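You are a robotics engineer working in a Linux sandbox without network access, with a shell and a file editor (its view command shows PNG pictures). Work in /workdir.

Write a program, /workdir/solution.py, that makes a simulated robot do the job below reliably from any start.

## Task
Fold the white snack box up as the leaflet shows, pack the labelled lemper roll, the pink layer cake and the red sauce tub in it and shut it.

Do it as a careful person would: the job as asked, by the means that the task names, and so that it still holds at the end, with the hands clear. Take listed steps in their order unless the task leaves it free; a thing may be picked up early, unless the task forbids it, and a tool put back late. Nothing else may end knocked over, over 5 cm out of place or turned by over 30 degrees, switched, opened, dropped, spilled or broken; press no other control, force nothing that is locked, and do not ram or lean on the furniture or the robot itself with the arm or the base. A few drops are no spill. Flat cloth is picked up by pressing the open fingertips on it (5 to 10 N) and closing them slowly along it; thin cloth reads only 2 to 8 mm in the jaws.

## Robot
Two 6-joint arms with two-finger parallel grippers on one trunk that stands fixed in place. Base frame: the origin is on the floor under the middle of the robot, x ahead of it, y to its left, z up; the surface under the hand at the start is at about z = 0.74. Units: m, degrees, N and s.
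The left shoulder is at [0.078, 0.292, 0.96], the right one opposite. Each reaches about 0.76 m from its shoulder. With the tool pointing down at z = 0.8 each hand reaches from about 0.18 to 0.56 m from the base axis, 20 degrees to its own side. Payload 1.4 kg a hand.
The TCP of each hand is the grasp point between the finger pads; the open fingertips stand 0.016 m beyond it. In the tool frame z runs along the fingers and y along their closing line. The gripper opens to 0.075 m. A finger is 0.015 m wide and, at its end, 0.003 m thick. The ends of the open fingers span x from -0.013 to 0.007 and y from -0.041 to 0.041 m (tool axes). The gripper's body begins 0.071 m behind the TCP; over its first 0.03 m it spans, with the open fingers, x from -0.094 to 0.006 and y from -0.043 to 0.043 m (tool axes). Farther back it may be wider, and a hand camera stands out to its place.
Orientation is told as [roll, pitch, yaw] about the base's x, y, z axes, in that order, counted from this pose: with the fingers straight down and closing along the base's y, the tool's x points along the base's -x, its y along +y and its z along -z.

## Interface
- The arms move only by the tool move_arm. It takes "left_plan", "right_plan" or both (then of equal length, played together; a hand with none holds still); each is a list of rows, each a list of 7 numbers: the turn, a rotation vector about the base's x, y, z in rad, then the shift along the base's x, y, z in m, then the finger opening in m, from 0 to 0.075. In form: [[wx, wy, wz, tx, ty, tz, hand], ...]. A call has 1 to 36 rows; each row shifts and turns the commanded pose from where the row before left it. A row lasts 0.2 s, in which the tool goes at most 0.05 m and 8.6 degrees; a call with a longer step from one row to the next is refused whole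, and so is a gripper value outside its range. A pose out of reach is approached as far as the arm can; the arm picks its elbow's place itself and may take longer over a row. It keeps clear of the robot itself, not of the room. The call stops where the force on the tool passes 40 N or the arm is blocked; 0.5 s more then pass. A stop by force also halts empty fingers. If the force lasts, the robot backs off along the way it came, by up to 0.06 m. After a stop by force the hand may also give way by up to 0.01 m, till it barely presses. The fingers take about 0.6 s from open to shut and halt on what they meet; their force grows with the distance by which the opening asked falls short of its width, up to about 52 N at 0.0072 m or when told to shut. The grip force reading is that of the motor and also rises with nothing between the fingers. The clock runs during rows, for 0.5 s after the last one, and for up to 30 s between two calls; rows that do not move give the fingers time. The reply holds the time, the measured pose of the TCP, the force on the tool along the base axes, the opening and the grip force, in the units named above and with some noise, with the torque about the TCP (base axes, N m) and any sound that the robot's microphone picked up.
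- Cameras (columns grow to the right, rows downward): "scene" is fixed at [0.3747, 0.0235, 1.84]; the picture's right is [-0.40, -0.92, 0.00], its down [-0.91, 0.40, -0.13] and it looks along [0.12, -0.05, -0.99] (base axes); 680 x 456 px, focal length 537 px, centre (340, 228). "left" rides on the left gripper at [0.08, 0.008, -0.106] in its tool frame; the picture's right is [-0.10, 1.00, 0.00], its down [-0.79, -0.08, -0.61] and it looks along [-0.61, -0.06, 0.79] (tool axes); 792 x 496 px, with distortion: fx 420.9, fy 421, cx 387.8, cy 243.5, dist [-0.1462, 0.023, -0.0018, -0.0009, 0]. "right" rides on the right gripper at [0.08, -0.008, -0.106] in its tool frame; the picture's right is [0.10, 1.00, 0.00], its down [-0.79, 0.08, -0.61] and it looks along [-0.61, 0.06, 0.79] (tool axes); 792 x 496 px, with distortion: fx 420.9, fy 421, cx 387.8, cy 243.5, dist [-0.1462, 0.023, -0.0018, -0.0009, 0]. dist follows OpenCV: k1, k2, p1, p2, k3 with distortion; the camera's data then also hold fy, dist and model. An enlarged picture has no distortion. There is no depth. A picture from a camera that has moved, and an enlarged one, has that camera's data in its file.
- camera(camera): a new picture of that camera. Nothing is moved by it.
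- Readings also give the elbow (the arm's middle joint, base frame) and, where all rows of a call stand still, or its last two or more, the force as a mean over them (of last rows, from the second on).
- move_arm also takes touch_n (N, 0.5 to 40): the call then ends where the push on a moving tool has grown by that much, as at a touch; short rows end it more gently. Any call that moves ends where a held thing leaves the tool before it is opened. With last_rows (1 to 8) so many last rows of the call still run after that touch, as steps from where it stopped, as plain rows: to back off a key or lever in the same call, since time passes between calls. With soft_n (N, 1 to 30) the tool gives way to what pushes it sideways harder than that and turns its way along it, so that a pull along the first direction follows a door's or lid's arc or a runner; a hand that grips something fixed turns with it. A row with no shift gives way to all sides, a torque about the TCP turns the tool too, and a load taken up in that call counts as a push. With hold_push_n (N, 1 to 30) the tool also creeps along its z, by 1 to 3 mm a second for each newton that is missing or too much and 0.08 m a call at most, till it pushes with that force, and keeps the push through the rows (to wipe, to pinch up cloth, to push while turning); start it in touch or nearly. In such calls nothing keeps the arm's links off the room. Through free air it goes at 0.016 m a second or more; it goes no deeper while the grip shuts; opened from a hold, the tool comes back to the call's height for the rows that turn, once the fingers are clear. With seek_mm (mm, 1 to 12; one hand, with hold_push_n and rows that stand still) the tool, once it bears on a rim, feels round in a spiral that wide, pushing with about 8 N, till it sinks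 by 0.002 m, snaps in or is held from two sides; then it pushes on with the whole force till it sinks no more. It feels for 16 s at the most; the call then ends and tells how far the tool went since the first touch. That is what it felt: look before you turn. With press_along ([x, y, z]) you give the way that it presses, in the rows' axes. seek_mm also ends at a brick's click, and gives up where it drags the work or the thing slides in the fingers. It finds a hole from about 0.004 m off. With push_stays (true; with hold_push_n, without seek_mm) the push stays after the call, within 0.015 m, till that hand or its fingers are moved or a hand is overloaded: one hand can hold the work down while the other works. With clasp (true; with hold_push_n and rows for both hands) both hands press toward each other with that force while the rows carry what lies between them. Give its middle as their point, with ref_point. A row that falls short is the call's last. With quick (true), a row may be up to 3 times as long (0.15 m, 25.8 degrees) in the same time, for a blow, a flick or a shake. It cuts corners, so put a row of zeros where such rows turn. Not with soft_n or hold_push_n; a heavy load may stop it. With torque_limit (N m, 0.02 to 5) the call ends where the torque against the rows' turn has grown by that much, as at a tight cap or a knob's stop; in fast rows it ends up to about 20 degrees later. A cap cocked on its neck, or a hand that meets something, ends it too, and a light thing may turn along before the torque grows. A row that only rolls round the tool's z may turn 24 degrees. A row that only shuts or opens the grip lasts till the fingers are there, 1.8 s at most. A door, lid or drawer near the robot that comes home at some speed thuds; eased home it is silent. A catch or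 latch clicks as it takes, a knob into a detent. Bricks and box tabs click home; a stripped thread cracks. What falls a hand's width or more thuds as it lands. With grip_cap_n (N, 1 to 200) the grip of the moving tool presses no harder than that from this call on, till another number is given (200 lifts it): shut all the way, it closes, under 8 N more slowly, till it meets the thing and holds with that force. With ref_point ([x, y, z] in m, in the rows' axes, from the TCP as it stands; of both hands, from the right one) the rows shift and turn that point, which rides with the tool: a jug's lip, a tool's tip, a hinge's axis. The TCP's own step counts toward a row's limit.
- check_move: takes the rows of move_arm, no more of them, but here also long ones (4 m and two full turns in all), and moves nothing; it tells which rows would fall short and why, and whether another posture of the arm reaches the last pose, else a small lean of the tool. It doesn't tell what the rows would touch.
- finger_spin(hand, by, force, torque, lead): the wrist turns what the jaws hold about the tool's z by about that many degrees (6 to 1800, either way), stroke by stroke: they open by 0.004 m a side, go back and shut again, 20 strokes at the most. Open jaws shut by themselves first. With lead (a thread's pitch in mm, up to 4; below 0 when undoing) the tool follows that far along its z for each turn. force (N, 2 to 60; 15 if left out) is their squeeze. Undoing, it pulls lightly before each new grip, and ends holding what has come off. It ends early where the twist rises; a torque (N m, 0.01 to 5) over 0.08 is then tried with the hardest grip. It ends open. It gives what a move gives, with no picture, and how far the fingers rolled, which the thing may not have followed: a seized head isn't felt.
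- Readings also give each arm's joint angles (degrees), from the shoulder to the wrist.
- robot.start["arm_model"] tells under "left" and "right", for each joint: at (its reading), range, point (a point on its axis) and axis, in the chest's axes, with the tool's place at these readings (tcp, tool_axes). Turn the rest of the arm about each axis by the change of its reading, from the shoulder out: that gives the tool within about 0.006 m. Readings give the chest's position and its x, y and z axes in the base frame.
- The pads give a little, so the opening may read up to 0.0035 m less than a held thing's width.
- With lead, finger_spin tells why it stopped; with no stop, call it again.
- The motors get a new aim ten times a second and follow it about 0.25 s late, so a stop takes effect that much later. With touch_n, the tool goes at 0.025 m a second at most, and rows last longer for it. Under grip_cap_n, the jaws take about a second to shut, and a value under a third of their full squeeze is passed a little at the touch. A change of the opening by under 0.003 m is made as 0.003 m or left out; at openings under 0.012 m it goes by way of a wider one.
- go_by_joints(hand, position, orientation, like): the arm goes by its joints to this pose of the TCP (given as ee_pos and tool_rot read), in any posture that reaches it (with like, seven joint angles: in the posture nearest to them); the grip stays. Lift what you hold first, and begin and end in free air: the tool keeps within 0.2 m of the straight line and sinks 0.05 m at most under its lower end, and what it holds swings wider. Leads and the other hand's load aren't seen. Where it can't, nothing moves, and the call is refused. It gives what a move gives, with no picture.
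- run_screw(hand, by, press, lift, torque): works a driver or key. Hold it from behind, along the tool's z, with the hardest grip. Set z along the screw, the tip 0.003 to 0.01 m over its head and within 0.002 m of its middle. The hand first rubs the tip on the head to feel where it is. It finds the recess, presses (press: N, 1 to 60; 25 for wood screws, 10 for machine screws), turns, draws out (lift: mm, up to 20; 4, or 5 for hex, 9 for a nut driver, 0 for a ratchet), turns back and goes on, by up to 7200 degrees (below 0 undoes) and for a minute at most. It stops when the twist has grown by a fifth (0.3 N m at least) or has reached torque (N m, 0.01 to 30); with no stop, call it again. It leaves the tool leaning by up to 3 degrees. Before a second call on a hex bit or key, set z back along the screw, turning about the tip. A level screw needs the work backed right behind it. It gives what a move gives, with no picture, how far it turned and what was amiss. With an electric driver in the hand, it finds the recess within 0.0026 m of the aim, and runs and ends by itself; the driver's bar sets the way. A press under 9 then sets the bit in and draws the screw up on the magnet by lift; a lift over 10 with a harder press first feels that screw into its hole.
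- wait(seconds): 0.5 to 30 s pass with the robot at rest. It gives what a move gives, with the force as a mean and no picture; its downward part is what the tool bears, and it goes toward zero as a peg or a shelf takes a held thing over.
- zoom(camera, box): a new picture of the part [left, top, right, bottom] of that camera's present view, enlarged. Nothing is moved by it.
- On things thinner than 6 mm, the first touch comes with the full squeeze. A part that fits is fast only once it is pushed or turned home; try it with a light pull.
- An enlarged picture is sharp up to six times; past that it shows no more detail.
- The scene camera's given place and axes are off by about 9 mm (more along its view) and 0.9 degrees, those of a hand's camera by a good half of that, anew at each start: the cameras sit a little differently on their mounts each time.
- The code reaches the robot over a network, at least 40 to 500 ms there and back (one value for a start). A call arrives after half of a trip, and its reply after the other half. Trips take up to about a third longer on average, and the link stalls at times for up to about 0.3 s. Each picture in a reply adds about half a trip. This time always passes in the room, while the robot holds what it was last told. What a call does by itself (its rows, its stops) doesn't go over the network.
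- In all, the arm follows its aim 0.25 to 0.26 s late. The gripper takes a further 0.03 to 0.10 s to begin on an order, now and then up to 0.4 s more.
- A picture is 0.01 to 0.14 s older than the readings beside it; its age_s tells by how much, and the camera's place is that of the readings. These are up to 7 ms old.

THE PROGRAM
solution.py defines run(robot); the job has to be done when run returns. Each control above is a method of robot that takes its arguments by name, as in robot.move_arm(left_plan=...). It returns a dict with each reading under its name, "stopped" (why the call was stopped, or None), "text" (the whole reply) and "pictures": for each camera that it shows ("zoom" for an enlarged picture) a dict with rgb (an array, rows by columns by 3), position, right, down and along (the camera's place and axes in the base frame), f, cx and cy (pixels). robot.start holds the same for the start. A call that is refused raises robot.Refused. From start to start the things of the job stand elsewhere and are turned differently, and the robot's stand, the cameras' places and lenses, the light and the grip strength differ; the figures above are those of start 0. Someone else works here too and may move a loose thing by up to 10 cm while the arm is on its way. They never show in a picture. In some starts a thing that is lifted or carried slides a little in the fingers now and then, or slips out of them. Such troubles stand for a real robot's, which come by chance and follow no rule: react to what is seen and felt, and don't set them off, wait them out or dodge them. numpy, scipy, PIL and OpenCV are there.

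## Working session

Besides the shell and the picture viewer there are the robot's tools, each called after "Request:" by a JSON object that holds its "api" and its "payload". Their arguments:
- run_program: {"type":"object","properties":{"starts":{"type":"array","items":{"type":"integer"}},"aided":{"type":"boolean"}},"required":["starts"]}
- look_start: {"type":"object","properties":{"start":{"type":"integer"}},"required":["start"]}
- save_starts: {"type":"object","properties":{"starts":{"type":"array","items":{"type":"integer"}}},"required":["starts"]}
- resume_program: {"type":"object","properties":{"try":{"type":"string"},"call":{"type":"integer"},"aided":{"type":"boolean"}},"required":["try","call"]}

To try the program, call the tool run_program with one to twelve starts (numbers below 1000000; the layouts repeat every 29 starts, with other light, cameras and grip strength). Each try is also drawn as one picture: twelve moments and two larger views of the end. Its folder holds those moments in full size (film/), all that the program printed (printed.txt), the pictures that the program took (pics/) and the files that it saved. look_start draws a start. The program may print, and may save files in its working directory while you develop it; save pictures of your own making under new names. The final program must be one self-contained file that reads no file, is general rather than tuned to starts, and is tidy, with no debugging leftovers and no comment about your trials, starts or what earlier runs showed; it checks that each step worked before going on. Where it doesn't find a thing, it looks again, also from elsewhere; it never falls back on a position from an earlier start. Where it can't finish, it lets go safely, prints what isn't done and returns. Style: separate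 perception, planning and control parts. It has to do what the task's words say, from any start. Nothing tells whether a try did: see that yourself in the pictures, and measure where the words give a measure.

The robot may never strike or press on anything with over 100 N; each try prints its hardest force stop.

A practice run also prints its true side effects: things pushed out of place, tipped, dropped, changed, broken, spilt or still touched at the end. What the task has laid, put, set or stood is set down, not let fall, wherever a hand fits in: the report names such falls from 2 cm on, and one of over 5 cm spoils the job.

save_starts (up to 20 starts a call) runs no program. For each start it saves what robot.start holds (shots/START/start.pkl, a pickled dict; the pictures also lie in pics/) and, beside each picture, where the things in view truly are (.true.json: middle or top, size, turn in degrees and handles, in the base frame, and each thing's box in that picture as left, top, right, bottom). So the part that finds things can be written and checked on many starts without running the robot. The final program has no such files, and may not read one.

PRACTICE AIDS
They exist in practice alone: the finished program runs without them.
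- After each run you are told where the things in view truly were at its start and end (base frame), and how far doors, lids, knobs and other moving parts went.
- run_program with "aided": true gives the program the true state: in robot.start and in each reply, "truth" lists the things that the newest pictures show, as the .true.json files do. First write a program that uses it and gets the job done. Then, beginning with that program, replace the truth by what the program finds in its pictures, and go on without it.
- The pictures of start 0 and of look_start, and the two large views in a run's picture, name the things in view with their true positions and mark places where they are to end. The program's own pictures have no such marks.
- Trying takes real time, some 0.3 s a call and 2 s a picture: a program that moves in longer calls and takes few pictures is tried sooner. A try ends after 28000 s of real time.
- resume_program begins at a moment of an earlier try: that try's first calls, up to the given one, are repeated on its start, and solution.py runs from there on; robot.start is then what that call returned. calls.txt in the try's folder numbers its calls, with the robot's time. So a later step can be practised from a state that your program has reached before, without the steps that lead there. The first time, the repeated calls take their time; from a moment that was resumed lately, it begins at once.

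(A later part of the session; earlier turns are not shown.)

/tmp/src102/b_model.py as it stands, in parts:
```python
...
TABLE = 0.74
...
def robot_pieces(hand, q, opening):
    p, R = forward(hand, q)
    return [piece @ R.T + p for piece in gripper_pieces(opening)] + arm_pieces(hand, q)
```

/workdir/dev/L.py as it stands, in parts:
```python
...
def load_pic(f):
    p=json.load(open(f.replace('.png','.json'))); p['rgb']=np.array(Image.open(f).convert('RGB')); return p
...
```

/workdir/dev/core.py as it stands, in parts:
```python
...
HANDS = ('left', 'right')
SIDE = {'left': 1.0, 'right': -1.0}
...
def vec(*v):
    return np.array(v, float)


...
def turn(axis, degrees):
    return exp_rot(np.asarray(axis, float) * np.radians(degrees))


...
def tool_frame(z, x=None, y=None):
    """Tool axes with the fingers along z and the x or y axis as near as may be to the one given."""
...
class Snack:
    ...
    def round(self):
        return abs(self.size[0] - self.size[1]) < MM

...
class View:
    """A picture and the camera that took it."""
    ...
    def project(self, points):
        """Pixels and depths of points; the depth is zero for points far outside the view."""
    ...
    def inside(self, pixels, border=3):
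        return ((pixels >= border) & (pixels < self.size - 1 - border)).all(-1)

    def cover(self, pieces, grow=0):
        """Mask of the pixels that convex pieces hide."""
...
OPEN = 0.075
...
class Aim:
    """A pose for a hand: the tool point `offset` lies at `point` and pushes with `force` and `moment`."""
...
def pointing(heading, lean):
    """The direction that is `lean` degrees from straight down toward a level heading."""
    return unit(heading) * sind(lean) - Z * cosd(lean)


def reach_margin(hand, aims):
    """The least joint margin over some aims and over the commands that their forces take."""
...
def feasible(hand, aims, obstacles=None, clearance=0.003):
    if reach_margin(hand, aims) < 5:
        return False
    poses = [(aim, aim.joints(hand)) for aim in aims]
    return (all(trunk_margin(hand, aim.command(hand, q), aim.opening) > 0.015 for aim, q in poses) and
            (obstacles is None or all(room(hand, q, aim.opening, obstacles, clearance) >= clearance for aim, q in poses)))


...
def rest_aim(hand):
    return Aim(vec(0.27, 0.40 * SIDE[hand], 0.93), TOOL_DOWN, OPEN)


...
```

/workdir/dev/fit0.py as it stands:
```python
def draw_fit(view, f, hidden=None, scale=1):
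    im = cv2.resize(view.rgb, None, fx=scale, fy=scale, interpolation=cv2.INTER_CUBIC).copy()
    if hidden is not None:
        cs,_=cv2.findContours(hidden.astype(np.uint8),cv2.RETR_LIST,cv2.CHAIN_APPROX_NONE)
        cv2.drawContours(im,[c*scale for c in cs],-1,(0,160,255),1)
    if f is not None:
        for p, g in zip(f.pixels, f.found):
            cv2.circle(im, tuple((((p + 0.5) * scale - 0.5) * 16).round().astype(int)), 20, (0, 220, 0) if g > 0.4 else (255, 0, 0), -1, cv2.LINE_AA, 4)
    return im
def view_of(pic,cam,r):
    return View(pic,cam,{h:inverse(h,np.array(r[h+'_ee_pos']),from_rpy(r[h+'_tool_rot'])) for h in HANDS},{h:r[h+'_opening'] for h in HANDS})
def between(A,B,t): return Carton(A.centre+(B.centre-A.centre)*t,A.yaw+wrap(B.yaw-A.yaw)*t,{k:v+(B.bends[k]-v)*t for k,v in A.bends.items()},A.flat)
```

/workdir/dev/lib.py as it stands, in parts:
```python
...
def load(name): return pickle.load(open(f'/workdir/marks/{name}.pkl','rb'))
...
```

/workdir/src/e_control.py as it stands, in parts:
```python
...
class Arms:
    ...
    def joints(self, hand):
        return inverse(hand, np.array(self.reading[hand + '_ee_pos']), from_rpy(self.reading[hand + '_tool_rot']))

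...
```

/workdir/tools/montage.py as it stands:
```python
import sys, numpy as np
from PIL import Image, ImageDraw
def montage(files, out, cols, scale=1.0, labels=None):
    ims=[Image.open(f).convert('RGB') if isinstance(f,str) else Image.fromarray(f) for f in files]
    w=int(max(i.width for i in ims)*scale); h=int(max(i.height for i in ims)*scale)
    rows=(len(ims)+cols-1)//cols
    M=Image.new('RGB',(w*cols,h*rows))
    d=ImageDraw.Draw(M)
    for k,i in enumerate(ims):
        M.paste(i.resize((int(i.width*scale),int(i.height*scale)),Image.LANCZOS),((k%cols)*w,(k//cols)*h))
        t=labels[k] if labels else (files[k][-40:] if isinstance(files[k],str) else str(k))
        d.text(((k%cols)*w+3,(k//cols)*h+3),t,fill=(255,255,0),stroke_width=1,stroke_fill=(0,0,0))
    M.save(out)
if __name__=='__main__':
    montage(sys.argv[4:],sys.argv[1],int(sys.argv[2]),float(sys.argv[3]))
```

```bash
cd /workdir; cat dev/R.py; cat tools/build.py; cat tools/brief.py; head -30 runs/103_start97/log.txt; ls runs/103_start97 runs/103_start97/pics
```

```text
"""step runner with logging for the whole pipeline"""
import pickle,sys,time,os,traceback,contextlib,glob
from H import *
SN={'lemper roll':'labelled lemper roll','layer cake':'pink layer cake','sauce tub':'red sauce tub'}
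class Run:
    def __init__(s,robot,mark=None):
        if mark:
            m=pickle.load(open('/workdir/runs/'+mark+'.pkl','rb')); s.spy=Spy(robot,m['n'],m['start'],m['true'],m['box']); s.spy.things=m['things']; s.J=m['J']
            s.J.arms.robot=s.J.eyes.robot=s.spy
        else:
            s.spy=Spy(robot); s.J=Job(s.spy)
        s.A,s.E,s.I=s.J.arms,s.J.estimate,s.J.eyes; s.last=dict(s.spy.true); s.k=0; s.said={}; s.hook()
    def hook(s):
        s.J.note=s.note
        def refine(view,*a,**k):
            f=Eyes.refine(s.I,view,*a,**k); s.k+=1
            g=f or s.E.fit_carton(view,s.E.robot_cover(view),s.E.x,a[0] if a else NEAR_SEARCH)
            print('[%d%s %s%s]'%(s.k,view.camera[0],g and '%.2f w%d'%(g.score,g.weight.sum()),'' if f else ' REJECTED'),end=''); Image.fromarray(draw_fit(view,g,s.E.robot_cover(view))).save('fit%02d.jpg'%s.k); return f
        s.I.refine=refine
    def mark(s,name):
        J=s.J; J.arms.robot=J.eyes.robot=None; del J.note,s.I.refine
        pickle.dump(dict(n=s.spy.n,start=s.spy.start,true=s.spy.true,box=s.spy.box,things=s.spy.things,J=J),open('%s.pkl'%name,'wb'))
        J.arms.robot=J.eyes.robot=s.spy; s.hook(); print('MARK',name,'call',s.spy.n,'t=%.0f'%getattr(s.spy,'time',0))
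    def note(s,text):
        C=s.E.carton()
        if text.startswith('setback'): print('!!',' < '.join('%s:%d'%(x.name,x.lineno) for x in traceback.extract_tb(sys.exc_info()[2])[:0:-1]))
        if text.startswith('measured'):
            k=eval(text[9:text.rindex(' ')]) if '(' in text else text.split()[1]; v=text.split()[-1]; text='measured %s %s true %s'%(tag(k),v[:4],s.spy.angles(k))
        if not text.startswith(('snacks','seen','gripped','set down','trouble','has force')): Lab.note(s,text)
        else:
            print('#%d %s'%(s.spy.n,text),end='')
            for n,k in {**s.J.loose,**s.J.packed}.items():
                t=s.spy.things.get(SN[n]); key=(tuple(k.foot),t and tuple(t['centre'])); same=s.said.get(n)==key; s.said[n]=key
                if t and not same: print(' %s at %s err(%.0f,%.0f,%.0f) z%.0f tilt%s'%(n[-4:],(np.array(t['centre'][:2])*1e3).round().astype(int),*((k.foot-t['centre'])[:2]*1e3),0 if k.round else wrap(k.yaw-t['yaw'],180),(t['centre'][2]-TABLE-k.size[2]/2)*1e3,t.get('tilt')),end='')
            print(' open',[round(s.A.opening(h)*1e3,1) for h in HANDS])
        if text=='looked':
            bad=['%s %.0f/%.0f'%(tag(k),C.bends[k],v) for k,v in s.spy.true.items() if abs(C.bends[k]-v)>5 and k in s.spy.seen]
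            if bad: print('      est/true',', '.join(bad))
def main(robot,last=99,mark=None):
    """mark='075/13': go on after step 13 of run 075 at this start"""
    with open('log.txt','w',buffering=1) as f, contextlib.redirect_stdout(f):
        R=Run(robot,mark and mark.replace('/','_start%s/'%os.getcwd().split('start')[-1])); first=int(mark.split('/')[1])+1 if mark else 0; res='ok'
        for i,(name,step) in list(enumerate(job_steps(R.J)))[first:last+1]:
            print('==',i,name)
            try: R.J.persist(step); R.mark(i)
            except Exception as e:
                print('!!',' < '.join('%s:%d'%(x.name,x.lineno) for x in traceback.extract_tb(e.__traceback__)[:1:-1]),repr(e)); res='FAILED in %d %s at call %d: %r'%(i,name,R.spy.n,e); R.I.view('scene'); R.note('failed'); break
            if i==0: T=R.J.tabletop; print('side',R.J.bench.side); m=np.dstack([T.bare*90+(T.extent>0)*60,(T.extent>0)*100,T.covered*80]).astype(np.uint8); m[T.cells(T.fixtures)]=255; Image.fromarray(m[::-1,::-1]).save('map.png')
        R.I.view('scene'); print('END',res,'|',R.spy.angles())
    print(res,'| setbacks',open('log.txt').read().count('setback:'),'|',R.spy.angles(*[k for k in ('lid','flap') if k in R.spy.true]))
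import glob,sys
text=''.join(open(f).read() for f in sorted(glob.glob('/workdir/src/*.py')))
open('/workdir/solution.py' if sys.argv[1:]==['final'] else '/workdir/dev/core.py','w').write(text)
"""brief.py RUN: setbacks, notes and results of a batch"""
import sys,glob,re
for f in sorted(glob.glob('/workdir/runs/%s_*/log.txt'%sys.argv[1])):
    print('=====',f.split('/')[-2]); step=''
    for l in open(f):
        l=re.sub(r'\[\d+[slr] [\d.]+ w\d+\]','',l.rstrip())
        if l.startswith('=='): step=l[3:5]
        if 'NOTE' in l and re.search(r'heard: (click|thud)(, click)*\.?$|left the tool|arrived',l) and 'thud' not in l: continue
        if re.search(r'!!|setback|NOTE|END|trouble'+''.join('|'+a for a in sys.argv[2:]),l): print(step,l[:230])
== 0 find the box and the snacks
[1l 0.82 w159][2s 0.07 w254 REJECTED][3l 0.68 w237][4l 0.66 w268][5l 0.73 w250][6r 0.63 w320][7r 0.62 w296][8r 0.57 w295]!! tints:1849 < map_table:1854 < survey:2043 KeyError('scene')
#23 failed box d(-17,-1,-177) | 
END FAILED in 0 find the box and the snacks at call 22: KeyError('scene') | 
runs/103_start97:
calls.txt
film
film.png
fit01.jpg
fit02.jpg
fit03.jpg
fit04.jpg
fit05.jpg
fit06.jpg
fit07.jpg
fit08.jpg
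log.txt
pics
printed.txt
solution.py

runs/103_start97/pics:
000_left.json
000_left.png
000_right.json
000_right.png
000_scene.json
000_scene.png
002_scene.json
002_scene.png
003_left.json
003_left.png
004_zoom.json
004_zoom.png
007_left.json
007_left.png
010_left.json
010_left.png
012_left.json
012_left.png
017_right.json
017_right.png
020_right.json
020_right.png
022_right.json
022_right.png
025_left.json
025_left.png
026_right.json
026_right.png
027_scene.json
027_scene.png
028_scene.json
028_scene.png
```

```bash
cd /workdir; rm -f view/a.png; python3 tools/montage.py view/a.png 2 1.0 runs/103_start97/pics/002_scene.png runs/103_start97/fit01.jpg runs/103_start97/fit02.jpg runs/103_start97/fit03.jpg; cat dev/L.py | head -80; cat dev/H.py
```

```text
"""offline: everything in src plus helpers"""
import glob,json,pickle,sys,time,subprocess
from PIL import Image
subprocess.run([sys.executable,'/workdir/tools/build.py'])
from core import *
exec(open('/workdir/dev/fit0.py').read())
sys.path.insert(0,'/workdir/tools')
from montage import montage
np.set_printoptions(precision=3,suppress=True,linewidth=200)
def load_pic(f):
    p=json.load(open(f.replace('.png','.json'))); p['rgb']=np.array(Image.open(f).convert('RGB')); return p
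def sketch(carton,aims,looks=((0,0,-1),(1,0,0),(0,1,0)),centre=None,scale=700,size=(440,400),extra=()):
    """orthographic views; looks are in the carton's frame"""
    ims=[]; c=carton.at(0,0,90) if centre is None else centre
    shapes=[(np.column_stack([PANELS[n].hull,np.full(len(PANELS[n].hull),1.5)])*MM@R.T+t,(235,225,180)) for n,(R,t) in carton.frames().items()]
    for h,a in aims.items():
        if a.joints(h) is not None: shapes+=[(p,(120,160,255) if h=='left' else (255,140,120)) for p in robot_pieces(h,a.joints(h),a.opening)]
    shapes+=[(p,(100,220,100)) for p in extra]
    for d in looks:
        d=carton.axes@unit(d); r=carton.axes[:,0] if abs(d[2])>0.95 else unit(np.cross(d,Z)); dn=np.cross(d,r); im=np.full((size[1],size[0],3),255,np.uint8)
        for pts,col in sorted(shapes,key=lambda s:-(s[0].mean(0)@d)):
            hull=cv2.convexHull((np.column_stack([(pts-c)@r,(pts-c)@dn])*scale+np.array(size)/2).round().astype(np.int32))
            o=im.copy(); cv2.fillConvexPoly(o,hull,col); im=cv2.addWeighted(o,0.55,im,0.45,0); cv2.polylines(im,[hull],True,(40,40,40),1,cv2.LINE_AA)
        ims.append(im)
    return ims
def pcs(h,a,cmd=False):
    q=a.joints(h)
    if q is None: return None
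    if cmd: q=q+a.torques(h,q)*(1/JOINT_STIFFNESS+JOINT_GIVE)
    return robot_pieces(h,q,a.opening)
def cgap(h,a,C,without=(),fingers=True):
    p=pcs(h,a)
    return -99 if p is None else gap(p if fingers else p[2:],carton_points(C,without))*1e3
def tgap(h,a):
    p=pcs(h,a)
    return -99 if p is None else (np.vstack(p[2:])[:,2].min()-TABLE)*1e3
def agap(l,r,cmd=False):
    a,b=pcs('left',l,cmd),pcs('right',r,cmd)
    return -99 if a is None or b is None else gap(a,piece_points(b),0.12)*1e3
def xmin(h,a,cmd=True):
    p=pcs(h,a,cmd)
    if p is None: return -99
    P=np.vstack(p[:-2]); P=P[P[:,2]<1.03]
    return P[:,0].min()*1e3
def frame(C,head,lean,roll):
    """head: lean heading (deg, box frame); roll: heading (box frame) of the tool x axis"""
    d=lambda a:C.axes@vec(cosd(a),sind(a),0)
    z=pointing(d(head),lean); R=turn(np.cross(-Z,z)/max(np.linalg.norm(np.cross(-Z,z)),1e-9),lean)
    return tool_frame(z,x=R@d(roll))
def search_hold(h,C,pt,force,cartons,others,opening=0.0,leans=(0,12,24,36),without=('base',),top=6,heads=range(0,360,30),rolls=range(0,360,30)):
    P=np.vstack([carton_points(c,without) for c in cartons]); O=np.vstack([piece_points(pcs(OTHER[h],a)) for a in others]) if others else np.zeros((0,3)); out=[]
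    for lean in leans:
        for head in (heads if lean else [0]):
            for roll in rolls:
                a=Aim(C.at(*pt),frame(C,head,lean,roll),opening,force=force)
                m=reach_margin(h,[a,a.withdrawn(0.04)])
                if m<4: continue
                p=pcs(h,a); g=gap(p,P)*1e3; o=gap(p,O,0.08)*1e3; t=tgap(h,a); xm=xmin(h,a)
                out.append((min(m/12,g/15,o/50,t/20,(xm-175)/25),head,lean,roll,round(m),round(g),round(o),round(t),round(xm)))
    out.sort(key=lambda r:(-min(r[0],1),r[2],-r[0]))
    for r in out[:top]: print('  score %.2f head %d lean %d roll %d | margin %d card %d arm %d table %d xmin %d'%r)
    return out
def judge(h,steps,hold=None,without=(),text=''):
    R=[(reach_margin(h,[a]),xmin(h,a),tgap(h,a),cgap(h,a,D,without),99 if hold is None else min(agap(*((a,hold) if h=='left' else (hold,a)),c) for c in (0,1))) for D,a in steps]
    R=np.array(R).round().astype(int); print(text,' '.join('%s %s'%(n,str(R[:,i].tolist()).replace(' ','')) for i,n in enumerate(('reach','xmin','table','card','arm')) if R[:,i].min()<(20,200,20,15,45)[i]))
def margins(h,D,a,hold,without,ahead=None):
    r=reach_margin(h,[a])
    if r<0: return (r,0,0,0,0)
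    pts=carton_points(D,without); p=pcs(h,a)
    return (r,min(xmin(h,a),xmin(h,a,False)),tgap(h,a),gap(p,pts,0.03)*1e3,99 if hold is None else gap(pcs(h,a,True),hold,0.06)*1e3)
def optimise(h,make,P,hold,without,want=(20,200,20,18,45),scale=(10,10,10,6,12),smooth=0.004,steps=(12,6,3),free=None):
    """make(i,p)->(D,aim); coordinate descent on the rows of P"""
    P=np.array(P,float); cache={}; hp=None if hold is None else piece_points(pcs(OTHER[h],hold))
    def cost(i,p):
        k=(i,*p)
        if k not in cache:
            D,a=make(i,p); m=np.array(margins(h,D,a,hp,without)); cache[k]=(np.sum((np.maximum(want-m,0)/scale)**2),m)
        return cache[k][0]
    total=lambda P:sum(cost(i,p) for i,p in enumerate(P))+smooth*np.sum(np.diff(P,axis=0)**2)/4
    best=total(P); n=len(P)
"""harness for experiments on the simulator"""
import pickle,sys,time
from core import *
import core
from PIL import Image
np.set_printoptions(precision=1,suppress=True,linewidth=200)
exec(open('/workdir/dev/fit0.py').read())
SHORT={'front wall':'front','back wall':'back','lid':'lid','tuck flap':'flap'}
for w,s in (('right',1),('left',-1)):
    for a,b in (('front ear',)*2,('back ear',)*2,('outer wall','outer'),('wall top','rim'),('inner wall','inner'),('lid wing','wing')): SHORT[w+' '+a]=(b,s)
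def tag(k): return k if isinstance(k,str) else ''.join(w[0] for w in k[0].split())+'+-'[k[1]<0]
class Spy:
    def __init__(s,robot,n=0,start=None,true=None,box=None):
        s.r=robot; s.n=n; s.start=robot.start if start is None else start; s.true=true or {}; s.box=box; s.things={}; s.Refused=robot.Refused; s.log=[]; s.take(robot.start)
    def take(s,r):
        s.seen=set()
        for t in r.get('truth',()):
            if 'now' in t: s.true[SHORT[t['name'][16:]]]=t['now']; s.seen.add(SHORT[t['name'][16:]])
            elif t['name']=='white snack box': s.box=t
            else: s.things[t['name']]=t
    def __getattr__(s,name):
        def call(**k):
            s.n+=1; r=getattr(s.r,name)(**k); s.take(r)
            if 'left_ee_pos' in r:
                s.time=r['time_s']
                for l in r['text'].split('\n'):
                    if not l.startswith(('left_','right_','chest','time','stops so far','left joints','right joints')): print('  NOTE',s.n,l[:200])
            return r
        return call
    def angles(s,*keys): return ' '.join('%s=%.1f%s'%(tag(k),s.true[k],'' if k in s.seen else '?') for k in (keys or CREASES) if k in s.true and (keys or abs(s.true[k])>0.7))
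    def place(s): return 'box %s yaw %s tilt %s'%((np.array(s.box['centre'])*1e3).round().astype(int),s.box['yaw'],s.box['tilt']) if s.box else ''
class Lab:
    def __init__(s,robot,mark=None):
        if mark:
            m=pickle.load(open(f'/workdir/marks/{mark}.pkl','rb')); s.spy=Spy(robot,m['n'],m['start'],m['true'],m['box']); s.E=m['E']; vars(s.E).setdefault('flat','base'); s.extra=m['extra']
            s.J=Job(s.spy); s.A=s.J.arms; s.I=s.J.eyes; s.J.estimate=s.A.estimate=s.I.estimate=s.E; vars(s.A).update(m['A']); vars(s.J).update(m.get('J',{}))
        else:
            s.spy=Spy(robot); s.J=Job(s.spy); s.E=s.J.estimate; s.A=s.J.arms; s.I=s.J.eyes; s.extra={}
        s.k=0; s.keys=(); s.last={}; s.J.note=s.note
    def mark(s,name):
        pickle.dump(dict(n=s.spy.n,start=s.spy.start,true=s.spy.true,box=s.spy.box,E=s.E,extra=s.extra,J={k:v for k,v in vars(s.J).items() if k not in('robot','estimate','arms','eyes','note')},A={k:v for k,v in vars(s.A).items() if k not in('robot','estimate')}),open(f'/workdir/marks/{name}.pkl','wb')); print('MARK',name,s.spy.n)
    def show(s,text='',*keys,hands=HANDS):
        C=s.E.carton(); out=''
        for h in hands:
            a=s.A.actual(h); out+=' %s %s F%s'%(h[0],C.local(a.point),a.force@C.axes)
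        print('#%d %s%s | %s'%(s.spy.n,text,out,s.spy.angles(*keys)))
    def note(s,text):
        ch=[k for k in CREASES if k in s.spy.true and abs(s.spy.true[k]-s.last.get(k,0))>0.6]; s.last.update({k:s.spy.true[k] for k in ch}); C=s.E.carton(); out=''
        for h in HANDS:
            a=s.A.actual(h); p=C.local(a.point)
            if np.abs(p).max()<260: out+=' %s(%d,%d,%d)F(%.0f,%.0f,%.0f)o%.0f'%(h[0],*p.round(),*(a.force@C.axes),s.A.opening(h)*1e3)
        b=s.spy.box; e='' if not b else ' box d(%.0f,%.0f,%.0f)%s'%(*C.local(np.array(b['centre']))[:2],wrap(b['yaw']-C.yaw),' tilt%d'%b['tilt'] if b['tilt'] else '')
        print('#%d %s%s%s | %s'%(s.spy.n,text,out,e,s.spy.angles(*ch) if ch else ''))
    def cheat(s,spread=0.7):
        for k,v in s.spy.true.items(): s.E.expect_bend(k,v,spread)
    def keep(s,view,fit=None):
        s.k+=1; Image.fromarray(draw_fit(view,fit,s.E.robot_cover(view))).save('fit%02d.png'%s.k)
    def report(s):
        C=s.E.carton(); print('   est',(C.centre[:2]*1e3),round(C.yaw,1),s.spy.place(),'|',' '.join('%s=%.1f'%(tag(k),v) for k,v in C.bends.items() if abs(v)>0.7))
    def expect(s,C):
        s.E.flat=C.flat; s.E.expect_place(C.centre,C.yaw,0.01,2)
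        for k,v in C.bends.items(): s.E.expect_bend(k,v,2)
        return C
    def sync(s,C=None):
        """true bends, place by the camera"""
        s.I.view('scene'); s.cheat(); 
        if s.spy.box: s.E.expect_place(np.array(s.spy.box['centre']),s.spy.box['yaw'],0.01,2)
        v=s.I.close_up(carton_points(s.E.carton())); s.cheat(); f=s.I.refine(v,least=0.3); s.keep(v,f); print('   fit',f and round(f.score,2),end=''); s.report(); return s.E.carton()

def frame(C,head,lean,roll):
    d=lambda a:C.axes@vec(cosd(a),sind(a),0)
    z=pointing(d(head),lean); R=turn(np.cross(-Z,z)/max(np.linalg.norm(np.cross(-Z,z)),1e-9),lean)
    return tool_frame(z,x=R@d(roll))
```

View /workdir/view/a.png

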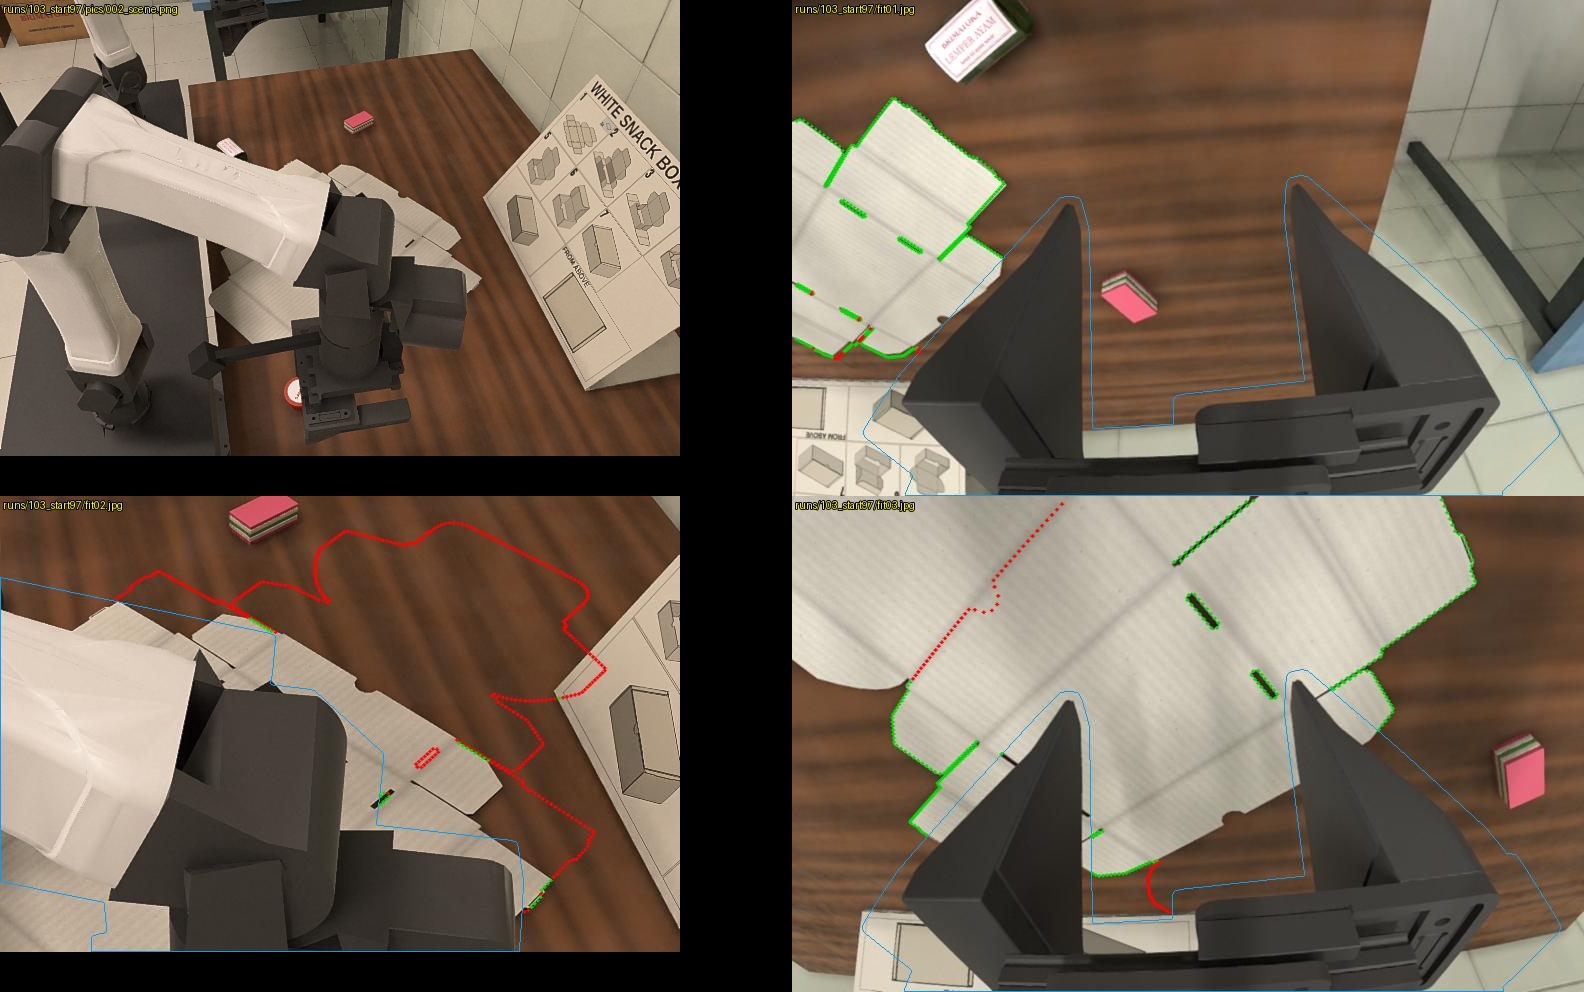

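```bash
cd /workdir; python3 - <<'E'
import glob,json,numpy as np
seen={}
for f in glob.glob('runs/*/pics/000_scene.json')+glob.glob('shots/*/pics/*scene.json'):
    import re
    m=re.search(r'start(\d+)',f) or re.search(r'shots/(\d+)',f)
    n=int(m.group(1))
    if n in seen: continue
    p=json.load(open(f)); seen[n]=(np.round(p['position'],2),np.round(p['along'],2),round(p['f']),np.round(p['right'],1))
for n in sorted(seen,key=lambda n:(n%29,n)): print(n%29,n,*seen[n])
E
cat src/a_math.py | sed -n 1,160p
```

```text
0 0 [0.37 0.02 1.84] [ 0.12 -0.05 -0.99] 537 [-0.4 -0.9  0. ]
0 29 [ 0.21 -0.15  1.8 ] [ 0.28  0.2  -0.94] 531 [ 0.6 -0.8  0. ]
0 58 [ 0.09 -0.25  2.12] [ 0.31  0.21 -0.93] 626 [ 0.6 -0.8  0. ]
1 1 [0.13 0.04 1.78] [ 0.41 -0.06 -0.91] 626 [-0.1 -1.   0. ]
1 30 [0.36 0.17 1.82] [ 0.13 -0.16 -0.98] 470 [-0.8 -0.6  0. ]
1 59 [0.34 0.14 1.82] [ 0.15 -0.14 -0.98] 465 [-0.7 -0.7  0. ]
2 2 [ 0.12 -0.18  1.71] [ 0.4   0.06 -0.91] 616 [ 0.2 -1.   0. ]
2 31 [0.2  0.   1.74] [ 0.31 -0.16 -0.94] 543 [-0.5 -0.9  0. ]
2 60 [-0.03 -0.16  2.03] [ 0.39  0.02 -0.92] 626 [ 0.1 -1.   0. ]
2 89 [ 0.16 -0.18  1.76] [ 0.32  0.06 -0.95] 545 [ 0.2 -1.   0. ]
3 3 [-0.07  0.18  2.07] [ 0.35 -0.2  -0.92] 626 [-0.5 -0.9  0. ]
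3 32 [ 0.24 -0.09  1.81] [ 0.08 -0.02 -1.  ] 420 [-0.3 -1.   0. ]
3 61 [0.13 0.04 1.78] [ 0.29 -0.14 -0.95] 520 [-0.4 -0.9  0. ]
3 90 [ 0.25 -0.18  1.8 ] [ 0.18  0.09 -0.98] 336 [ 0.5 -0.9  0. ]
3 119 [-0.   -0.12  2.11] [ 0.27  0.05 -0.96] 626 [ 0.2 -1.   0. ]
3 148 [0.14 0.09 1.78] [ 0.26 -0.19 -0.95] 512 [-0.6 -0.8  0. ]
4 4 [0.23 0.23 1.84] [ 0.25 -0.29 -0.92] 626 [-0.8 -0.6  0. ]
4 33 [0.23 0.15 1.86] [ 0.21 -0.21 -0.96] 626 [-0.7 -0.7  0. ]
4 62 [0.25 0.02 1.88] [ 0.12 -0.14 -0.98] 551 [-0.8 -0.7  0. ]
4 91 [0.08 0.14 1.82] [ 0.3  -0.19 -0.93] 532 [-0.5 -0.8  0. ]
5 5 [ 0.11 -0.14  1.8 ] [ 0.15 -0.07 -0.99] 387 [-0.4 -0.9  0. ]
5 34 [ 0.13 -0.13  1.8 ] [ 0.13 -0.08 -0.99] 379 [-0.5 -0.9  0. ]
5 63 [ 0.19 -0.12  1.82] [ 0.09 -0.12 -0.99] 321 [-0.8 -0.6  0. ]
5 92 [ 0.18 -0.16  1.82] [ 0.09 -0.06 -0.99] 365 [-0.5 -0.8  0. ]
5 121 [ 0.1  -0.14  1.8 ] [ 0.17 -0.08 -0.98] 388 [-0.4 -0.9  0. ]
6 6 [0.13 0.02 1.81] [ 0.27 -0.14 -0.95] 445 [-0.4 -0.9  0. ]
6 35 [0.1  0.1  2.17] [ 0.21 -0.16 -0.96] 598 [-0.6 -0.8  0. ]
6 64 [0.04 0.15 2.08] [ 0.31 -0.23 -0.92] 626 [-0.6 -0.8  0. ]
7 7 [ 0.33 -0.12  1.8 ] [ 0.14  0.08 -0.99] 329 [ 0.5 -0.9  0. ]
7 36 [0.29 0.15 1.77] [ 0.2  -0.21 -0.96] 542 [-0.7 -0.7  0. ]
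7 65 [ 0.31 -0.23  1.78] [ 0.12  0.11 -0.99] 387 [ 0.7 -0.7  0. ]
7 94 [ 0.31 -0.18  1.79] [ 0.01  0.14 -0.99] 391 [ 1.  -0.1  0. ]
8 8 [ 0.28 -0.27  1.82] [ 0.02  0.16 -0.99] 439 [ 1.  -0.1  0. ]
8 37 [-0.01 -0.77  1.46] [ 0.39  0.62 -0.68] 564 [ 0.8 -0.5  0. ]
8 66 [ 0.26 -0.14  1.83] [ 0.14 -0.02 -0.99] 453 [-0.1 -1.   0. ]
8 95 [ 0.18 -0.36  1.79] [ 0.13  0.21 -0.97] 387 [ 0.9 -0.5  0. ]
8 124 [ 0.14 -0.14  2.23] [ 0.12  0.06 -0.99] 542 [ 0.5 -0.9  0. ]
8 153 [ 0.31 -0.33  1.82] [ 0.09  0.14 -0.99] 362 [ 0.8 -0.5  0. ]
8 182 [0.06 0.16 1.83] [ 0.25 -0.31 -0.92] 510 [-0.8 -0.6  0. ]
9 9 [ 0.4  -0.04  1.72] [ 0.08 -0.11 -0.99] 426 [-0.8 -0.6  0. ]
9 38 [0.4  0.02 1.71] [ 0.07 -0.19 -0.98] 413 [-0.9 -0.3  0. ]
9 67 [0.21 0.06 2.03] [ 0.23 -0.19 -0.96] 626 [-0.6 -0.8  0. ]
10 10 [ 0.22 -0.26  1.8 ] [ 0.11  0.22 -0.97] 477 [ 0.9 -0.5  0. ]
10 39 [ 0.08 -0.16  2.16] [ 0.15  0.1  -0.98] 626 [ 0.6 -0.8  0. ]
10 68 [0.19 0.24 1.81] [ 0.13 -0.3  -0.95] 477 [-0.9 -0.4  0. ]
10 97 [ 0.24 -0.69  1.51] [ 0.15  0.66 -0.73] 565 [ 1.  -0.2  0. ]
11 11 [0.13 0.17 2.22] [ 0.22 -0.24 -0.95] 626 [-0.7 -0.7  0. ]
11 40 [ 0.11 -0.1   2.17] [ 0.3  -0.07 -0.95] 626 [-0.2 -1.   0. ]
11 69 [ 0.34 -0.39  1.82] [ 0.15  0.19 -0.97] 332 [ 0.8 -0.6  0. ]
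11 98 [ 0.35 -0.1   1.86] [ 0.14 -0.11 -0.98] 518 [-0.6 -0.8  0. ]
12 12 [ 0.03 -0.27  1.75] [ 0.33  0.11 -0.94] 428 [ 0.3 -1.   0. ]
12 41 [ 0.21 -0.16  1.81] [ 0.19 -0.03 -0.98] 571 [-0.1 -1.   0. ]
12 70 [ 0.03 -0.19  1.76] [ 0.36  0.03 -0.93] 503 [ 0.1 -1.   0. ]
13 13 [-0.04  0.18  2.18] [ 0.28 -0.31 -0.91] 626 [-0.7 -0.7  0. ]
13 42 [-0.03 -1.1   1.78] [ 0.37  0.62 -0.69] 626 [ 0.9 -0.5  0. ]
13 71 [ 0.18 -0.1   1.91] [ 0.22 -0.1  -0.97] 499 [-0.4 -0.9  0. ]
14 14 [ 0.12 -0.34  2.04] [ 0.18  0.27 -0.95] 626 [ 0.8 -0.5  0. ]
14 43 [ 0.33 -0.08  1.78] [-0.01  0.05 -1.  ] 391 [1.  0.2 0. ]
14 72 [ 0.2  -0.05  1.76] [ 0.24  0.17 -0.96] 593 [ 0.6 -0.8  0. ]
15 15 [ 0.04 -0.04  2.13] [ 0.36 -0.06 -0.93] 626 [-0.2 -1.   0. ]
15 44 [ 0.33 -0.1   1.85] [ 0.1   0.05 -0.99] 368 [ 0.5 -0.9  0. ]
15 73 [ 0.26 -0.07  1.84] [ 0.23 -0.01 -0.97] 523 [-0.1 -1.   0. ]
16 16 [0.3  0.28 1.81] [ 0.2  -0.26 -0.94] 516 [-0.8 -0.6  0. ]
16 45 [0.15 0.29 2.11] [ 0.24 -0.19 -0.95] 578 [-0.6 -0.8  0. ]
16 74 [0.17 0.11 2.15] [ 0.24 -0.07 -0.97] 626 [-0.3 -1.   0. ]
17 17 [0.29 0.15 1.87] [ 0.13 -0.2  -0.97] 387 [-0.8 -0.5  0. ]
17 46 [ 0.22 -0.39  1.84] [ 0.15  0.21 -0.97] 385 [ 0.8 -0.6  0. ]
17 75 [ 0.34 -0.29  1.88] [ 0.1   0.04 -0.99] 435 [ 0.3 -0.9  0. ]
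17 104 [ 0.1  -0.27  2.2 ] [ 0.19  0.11 -0.97] 578 [ 0.5 -0.9  0. ]
18 18 [ 0.32 -0.16  1.91] [ 0.1   0.03 -0.99] 493 [ 0.2 -1.   0. ]
18 47 [ 0.27 -0.07  1.9 ] [ 0.1  -0.07 -0.99] 390 [-0.6 -0.8  0. ]
18 76 [ 0.29 -0.21  1.91] [ 0.08  0.06 -0.99] 394 [ 0.6 -0.8  0. ]
18 105 [ 0.24 -0.07  1.9 ] [ 0.14 -0.11 -0.98] 418 [-0.6 -0.8  0. ]
19 19 [ 0.33 -0.13  1.76] [ 0.08  0.15 -0.98] 418 [ 0.9 -0.5  0. ]
19 48 [ 0.37 -0.05  1.77] [ 0.11  0.04 -0.99] 487 [ 0.3 -0.9  0. ]
20 20 [ 0.24 -0.77  1.53] [ 0.24  0.65 -0.72] 418 [ 0.9 -0.4  0. ]
20 49 [ 0.29 -0.07  1.85] [ 0.2  -0.03 -0.98] 499 [-0.1 -1.   0. ]
20 78 [0.37 0.12 1.84] [ 0.06 -0.2  -0.98] 346 [-1.  -0.3  0. ]
20 107 [0.1  0.01 2.15] [ 0.31 -0.1  -0.95] 626 [-0.3 -1.   0. ]
21 21 [ 0.24 -0.06  1.84] [ 0.14 -0.18 -0.97] 519 [-0.8 -0.6  0. ]
21 50 [ 0.14 -0.07  1.82] [ 0.29 -0.16 -0.94] 531 [-0.5 -0.9  0. ]
22 22 [ 0.18 -0.08  1.8 ] [ 0.17 -0.1  -0.98] 367 [-0.5 -0.9  0. ]
22 51 [-0.08 -0.06  2.08] [ 0.41 -0.12 -0.9 ] 626 [-0.3 -1.   0. ]
23 23 [ 0.35 -0.07  1.77] [ 0.13  0.04 -0.99] 468 [ 0.3 -1.   0. ]
23 52 [ 0.01 -0.13  2.03] [ 0.39  0.1  -0.92] 626 [ 0.2 -1.   0. ]
23 81 [ 0.23 -0.25  1.71] [ 0.18  0.24 -0.95] 410 [ 0.8 -0.6  0. ]
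23 110 [ 0.35 -0.11  1.77] [ 0.1   0.06 -0.99] 431 [ 0.5 -0.9  0. ]
24 24 [ 0.32 -0.02  1.86] [ 0.1  -0.16 -0.98] 420 [-0.8 -0.5  0. ]
24 53 [ 0.39 -0.02  1.79] [ 0.12 -0.21 -0.97] 479 [-0.9 -0.5  0. ]
24 82 [ 0.35 -0.05  1.87] [ 0.08 -0.1  -0.99] 446 [-0.8 -0.6  0. ]
24 111 [0.36 0.06 1.86] [ 0.07 -0.2  -0.98] 396 [-0.9 -0.3  0. ]
24 140 [0.39 0.14 1.85] [ 0.12 -0.26 -0.96] 439 [-0.9 -0.4  0. ]
24 169 [0.04 0.1  2.13] [ 0.29 -0.23 -0.93] 626 [-0.6 -0.8  0. ]
25 25 [ 0.23 -0.11  1.77] [ 0.22  0.17 -0.96] 560 [ 0.6 -0.8  0. ]
25 54 [ 0.31 -0.01  1.79] [ 0.13  0.07 -0.99] 546 [ 0.5 -0.9  0. ]
26 26 [ 0.13 -0.11  2.1 ] [ 0.24 -0.01 -0.97] 626 [-0. -1.  0.]
26 55 [-0.05 -0.17  2.04] [ 0.4   0.04 -0.92] 626 [ 0.1 -1.   0. ]
26 113 [ 0.13 -0.01  2.14] [ 0.24 -0.03 -0.97] 626 [-0.1 -1.   0. ]
27 27 [-0.03 -0.09  2.13] [ 0.4   0.03 -0.92] 626 [ 0.1 -1.   0. ]
27 56 [0.21 0.01 1.87] [ 0.26 -0.09 -0.96] 496 [-0.3 -0.9  0. ]
27 85 [ 0.27 -0.07  1.83] [ 0.14 -0.1  -0.98] 474 [-0.6 -0.8  0. ]
27 114 [ 0.33 -0.19  1.83] [ 0.15  0.04 -0.99] 538 [ 0.3 -1.   0. ]
28 28 [ 0.28 -0.15  1.74] [ 0.21  0.06 -0.98] 490 [ 0.3 -1.   0. ]
28 57 [ 0.17 -0.02  2.09] [ 0.25 -0.03 -0.97] 626 [-0.1 -1.   0. ]
28 115 [ 0.16 -0.7   1.36] [ 0.34  0.72 -0.61] 565 [ 0.9 -0.4  0. ]
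import re
from itertools import islice, product

import numpy as np
import cv2
from scipy.spatial import ConvexHull, cKDTree
from scipy.spatial.transform import Rotation

# ----------------------------------------------------------------------------
# Geometry
# ----------------------------------------------------------------------------
MM = 0.001
X, Y, Z = np.eye(3)
HANDS = ('left', 'right')
SIDE = {'left': 1.0, 'right': -1.0}
OTHER = {'left': 'right', 'right': 'left'}
TOOL_DOWN = np.diag([-1.0, 1.0, -1.0])


def vec(*v):
    return np.array(v, float)


def unit(v):
    v = np.asarray(v, float)
    return v / np.linalg.norm(v)


def level(v):
    return v * vec(1, 1, 0)


def bearing(v):
    return np.degrees(np.arctan2(v[1], v[0]))


def sind(a):
    return np.sin(np.radians(a))


def cosd(a):
    return np.cos(np.radians(a))


def wrap(a, period=360.0):
    return (a + period / 2) % period - period / 2


def exp_rot(w):
    return cv2.Rodrigues(np.asarray(w, float))[0]


def log_rot(R):
    return Rotation.from_matrix(R).as_rotvec()


def turn(axis, degrees):
    return exp_rot(np.asarray(axis, float) * np.radians(degrees))


def rot_x(t):
    c, s = np.cos(t), np.sin(t)
    return np.array([[1.0, 0, 0], [0, c, -s], [0, s, c]])


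def rot_y(t):
    c, s = np.cos(t), np.sin(t)
    return np.array([[c, 0, s], [0, 1.0, 0], [-s, 0, c]])


def rot_z(t):
    c, s = np.cos(t), np.sin(t)
    return np.array([[c, -s, 0], [s, c, 0], [0, 0, 1.0]])


def from_rpy(rpy):
    return Rotation.from_euler('xyz', rpy, degrees=True).as_matrix() @ TOOL_DOWN


def to_rpy(R):
    return Rotation.from_matrix(R @ TOOL_DOWN).as_euler('xyz', degrees=True)


def tool_frame(z, x=None, y=None):
    """Tool axes with the fingers along z and the x or y axis as near as may be to the one given."""
    z = unit(z)
    if x is not None:
        x = unit(x - z * np.dot(x, z))
        return np.column_stack([x, np.cross(z, x), z])
    y = unit(y - z * np.dot(y, z))
    return np.column_stack([np.cross(y, z), y, z])


# ----------------------------------------------------------------------------
# The arms: yaw, shoulder, elbow, wrist pitch, wrist yaw, roll
# ----------------------------------------------------------------------------
UPPER_ARM, FOREARM, FOREARM_BEND, WRIST = 0.264, 0.25224, np.radians(13.76), 0.074
WRIST_TO_TCP = vec(0.0443, 0.0, 0.166)
JOINT_RANGE = np.radians([[-148, 173], [-88, 118], [22, 175], [-88, 88], [2, 178], [-118, 118]])
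JOINT_STIFFNESS = vec(80, 80, 80, 10, 10, 10)
JOINT_GIVE = vec(0.0005, 0.0005, 0.0023, 0.009, 0.012, 0.005)
SHOULDER = {hand: vec(0.06, 0.3 * SIDE[hand], 0.96) for hand in HANDS}


def arm_links(hand, q):
    """TCP, tool axes, and a point on and the direction of each joint's axis."""
    s = SIDE[hand]
    p0 = SHOULDER[hand]
    R1 = rot_z(-s * q[0])
    p1 = p0 + 0.02 * R1[:, 0]
    p2 = p1 + UPPER_ARM * (R1 @ rot_y(q[1]))[:, 2]
    p3 = p2 + FOREARM * (R1 @ rot_y(q[1] + q[2] - FOREARM_BEND))[:, 2]
    R4 = R1 @ rot_y(q[1] + q[2] + q[3])
    p4 = p3 + WRIST * R4[:, 2]
    R5 = R4 @ rot_x(-s * (q[4] - np.pi / 2))
    R = R5 @ rot_z(-s * q[5])
    axes = np.array([-s * Z, R1[:, 1], R1[:, 1], R1[:, 1], -s * R4[:, 0], -s * R5[:, 2]])
    return p4 + R @ WRIST_TO_TCP, R, np.array([p0, p1, p2, p3, p4, p4]), axes


def forward(hand, q):
    return arm_links(hand, q)[:2]


def jacobian(hand, q):
    p, _, points, axes = arm_links(hand, q)
    return np.vstack([np.cross(axes, p - points).T, axes.T])


def inverse(hand, p, R):
    s = SIDE[hand]
    w = p - R @ WRIST_TO_TCP - SHOULDER[hand]
    yaw = np.arctan2(w[1], w[0])
    M = rot_z(-yaw) @ R
    swing = -np.arcsin(np.clip(M[1, 2], -1, 1))
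    pitch = np.arctan2(M[0, 2], M[2, 2])
    if pitch < -1.0:
        pitch += 2 * np.pi
    N = rot_x(-swing) @ rot_y(-pitch) @ M
    out = np.hypot(w[0], w[1]) - 0.02 - WRIST * np.sin(pitch)
    up = w[2] - WRIST * np.cos(pitch)
    c = (out ** 2 + up ** 2 - UPPER_ARM ** 2 - FOREARM ** 2) / (2 * UPPER_ARM * FOREARM)
    if abs(c) > 1:
        return None
    bend = np.arccos(c)
    shoulder = np.arctan2(out, up) - np.arctan2(FOREARM * np.sin(bend), UPPER_ARM + FOREARM * c)
    elbow = bend + FOREARM_BEND
    return vec(-s * yaw, shoulder, elbow, pitch - shoulder - elbow, np.pi / 2 - s * swing,
               -s * np.arctan2(N[1, 0], N[0, 0]))


def joint_margin(q):
    """Degrees left to the nearest joint limit; below zero out of reach."""
    if q is None:
        return -99.0
    return np.degrees(min((q - JOINT_RANGE[:, 0]).min(), (JOINT_RANGE[:, 1] - q).min()))
```

```bash
cd /workdir; sed -n 1,110p src/b_model.py | grep -n "def \|^[A-Z_]* =" ; sed -n '/^def robot_pieces/,/^def piece_points/p' src/b_model.py; cat > /tmp/rest.py <<'E'
import sys; sys.path.insert(0,'/workdir/dev')
from L import *
import re
cams={}
for f in glob.glob('/workdir/runs/*/pics/000_scene.json')+glob.glob('/workdir/shots/*/pics/*scene.json'):
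    m=re.search(r'start(\d+)',f) or re.search(r'shots/(\d+)',f); cams.setdefault(int(m.group(1)),f)
area=np.array([(x,y,TABLE) for x in np.arange(0.27,0.66,0.02) for y in np.arange(-0.26,0.27,0.02)])
core_=np.array([(x,y,TABLE+z) for x in np.arange(0.35,0.62,0.02) for y in np.arange(-0.16,0.17,0.02) for z in (0,0.06)])
def hidden(v,h,a,pts):
    m=v.cover(robot_pieces(h,a.joints(h),OPEN),5); px=v.project(pts)[0]; ins=v.inside(px)
    return m[tuple(px[ins].round().astype(int).T[::-1])].sum()/len(pts)
def cand(h,x,y,z,roll=0,lean=0): return Aim(vec(x,y*SIDE[h],z),tool_frame(pointing(turn(Z,roll*SIDE[h])@X,lean),x=turn(Z,roll*SIDE[h])@-X),OPEN)
C=[(0.27,0.40,0.93,0),(0.24,0.48,0.93,45),(0.24,0.52,0.86,55),(0.25,0.56,0.86,55),(0.27,0.30,0.86,0),(0.25,0.40,0.85,30),(0.25,0.2,0.85,-30),(0.12,0.52,1.06,70),(0.3,0.55,0.85,45,30),(0.25,0.62,0.88,60,20)]
for c in C: print(c,feasible('right',[cand('right',*c)]),round(reach_margin('right',[cand('right',*c)])))
for n in sorted(cams):
    p=load_pic(cams[n].replace('.json','.png')); v=View(p,'scene',{},{})
    d={h:hidden(v,h,rest_aim(h),area) for h in HANDS}
    if max(d.values())>0.04:
        h=max(d,key=d.get); print(n,np.round(p['position'],2),h,' '.join('%.2f/%.2f'%(hidden(v,h,cand(h,*c),area),hidden(v,h,cand(h,*c),core_)) for c in C if cand(h,*c).joints(h) is not None))
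E
python3 /tmp/rest.py
```

```text
6:TABLE = 0.74
7:HALF_CARD = 1.5
13:    def __init__(self, parent, crease, away, *cuts):
22:    def mirrored(self, sx, sy, parent):
28:def arc(cx, cy, r, a0, a1, n):
32:def carton_panels():
65:PANELS = carton_panels()
66:NAMES = list(PANELS)
67:CREASES = NAMES[1:]
70:def creases_above(name):
74:MOVED_BY = np.array([[c in creases_above(n) for c in CREASES] for n in NAMES], float)
80:    def __init__(self, centre, yaw, bends=None, flat='base'):
85:    def bent(self, bends):
88:    def lying_on(self, flat):
91:    def towards(self, other, share):
96:    def near(self, other, shift, twist):
100:    def axes(self):
103:    def at(self, x, y, z=0.0):
106:    def local(self, p):
109:    def frames(self):
def robot_pieces(hand, q, opening):
    p, R = forward(hand, q)
    return [piece @ R.T + p for piece in gripper_pieces(opening)] + arm_pieces(hand, q)
(0.27, 0.4, 0.93, 0) True 20
(0.24, 0.48, 0.93, 45) False 20
(0.24, 0.52, 0.86, 55) False 34
(0.25, 0.56, 0.86, 55) False 31
(0.27, 0.3, 0.86, 0) False 37
(0.25, 0.4, 0.85, 30) False 40
(0.25, 0.2, 0.85, -30) False 40
(0.12, 0.52, 1.06, 70) False -10
(0.3, 0.55, 0.85, 45, 30) False 44
(0.25, 0.62, 0.88, 60, 20) False 50
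20 [ 0.24 -0.77  1.53] right 0.65/0.66 0.20/0.07 0.05/0.00 0.03/0.00 0.53/0.55 0.26/0.11 0.30/0.21 0.00/0.00 0.04/0.00 0.00/0.00
37 [-0.01 -0.77  1.46] right 0.61/0.62 0.80/0.87 0.89/0.96 0.88/0.97 0.62/0.76 0.83/0.89 0.39/0.45 0.98/1.00 0.72/0.76 0.85/0.88
42 [-0.03 -1.1   1.78] right 0.77/0.91 0.72/0.74 0.49/0.34 0.47/0.31 0.62/0.78 0.60/0.60 0.36/0.35 0.42/0.28 0.41/0.24 0.39/0.20
97 [ 0.24 -0.69  1.51] right 0.61/0.57 0.12/0.01 0.01/0.00 0.00/0.00 0.51/0.53 0.19/0.06 0.32/0.24 0.00/0.00 0.01/0.00 0.00/0.00
115 [ 0.16 -0.7   1.36] right 0.72/0.86 0.95/1.00 0.55/0.40 0.52/0.36 0.65/0.84 0.78/0.78 0.31/0.27 0.07/0.00 0.38/0.20 0.32/0.11
```

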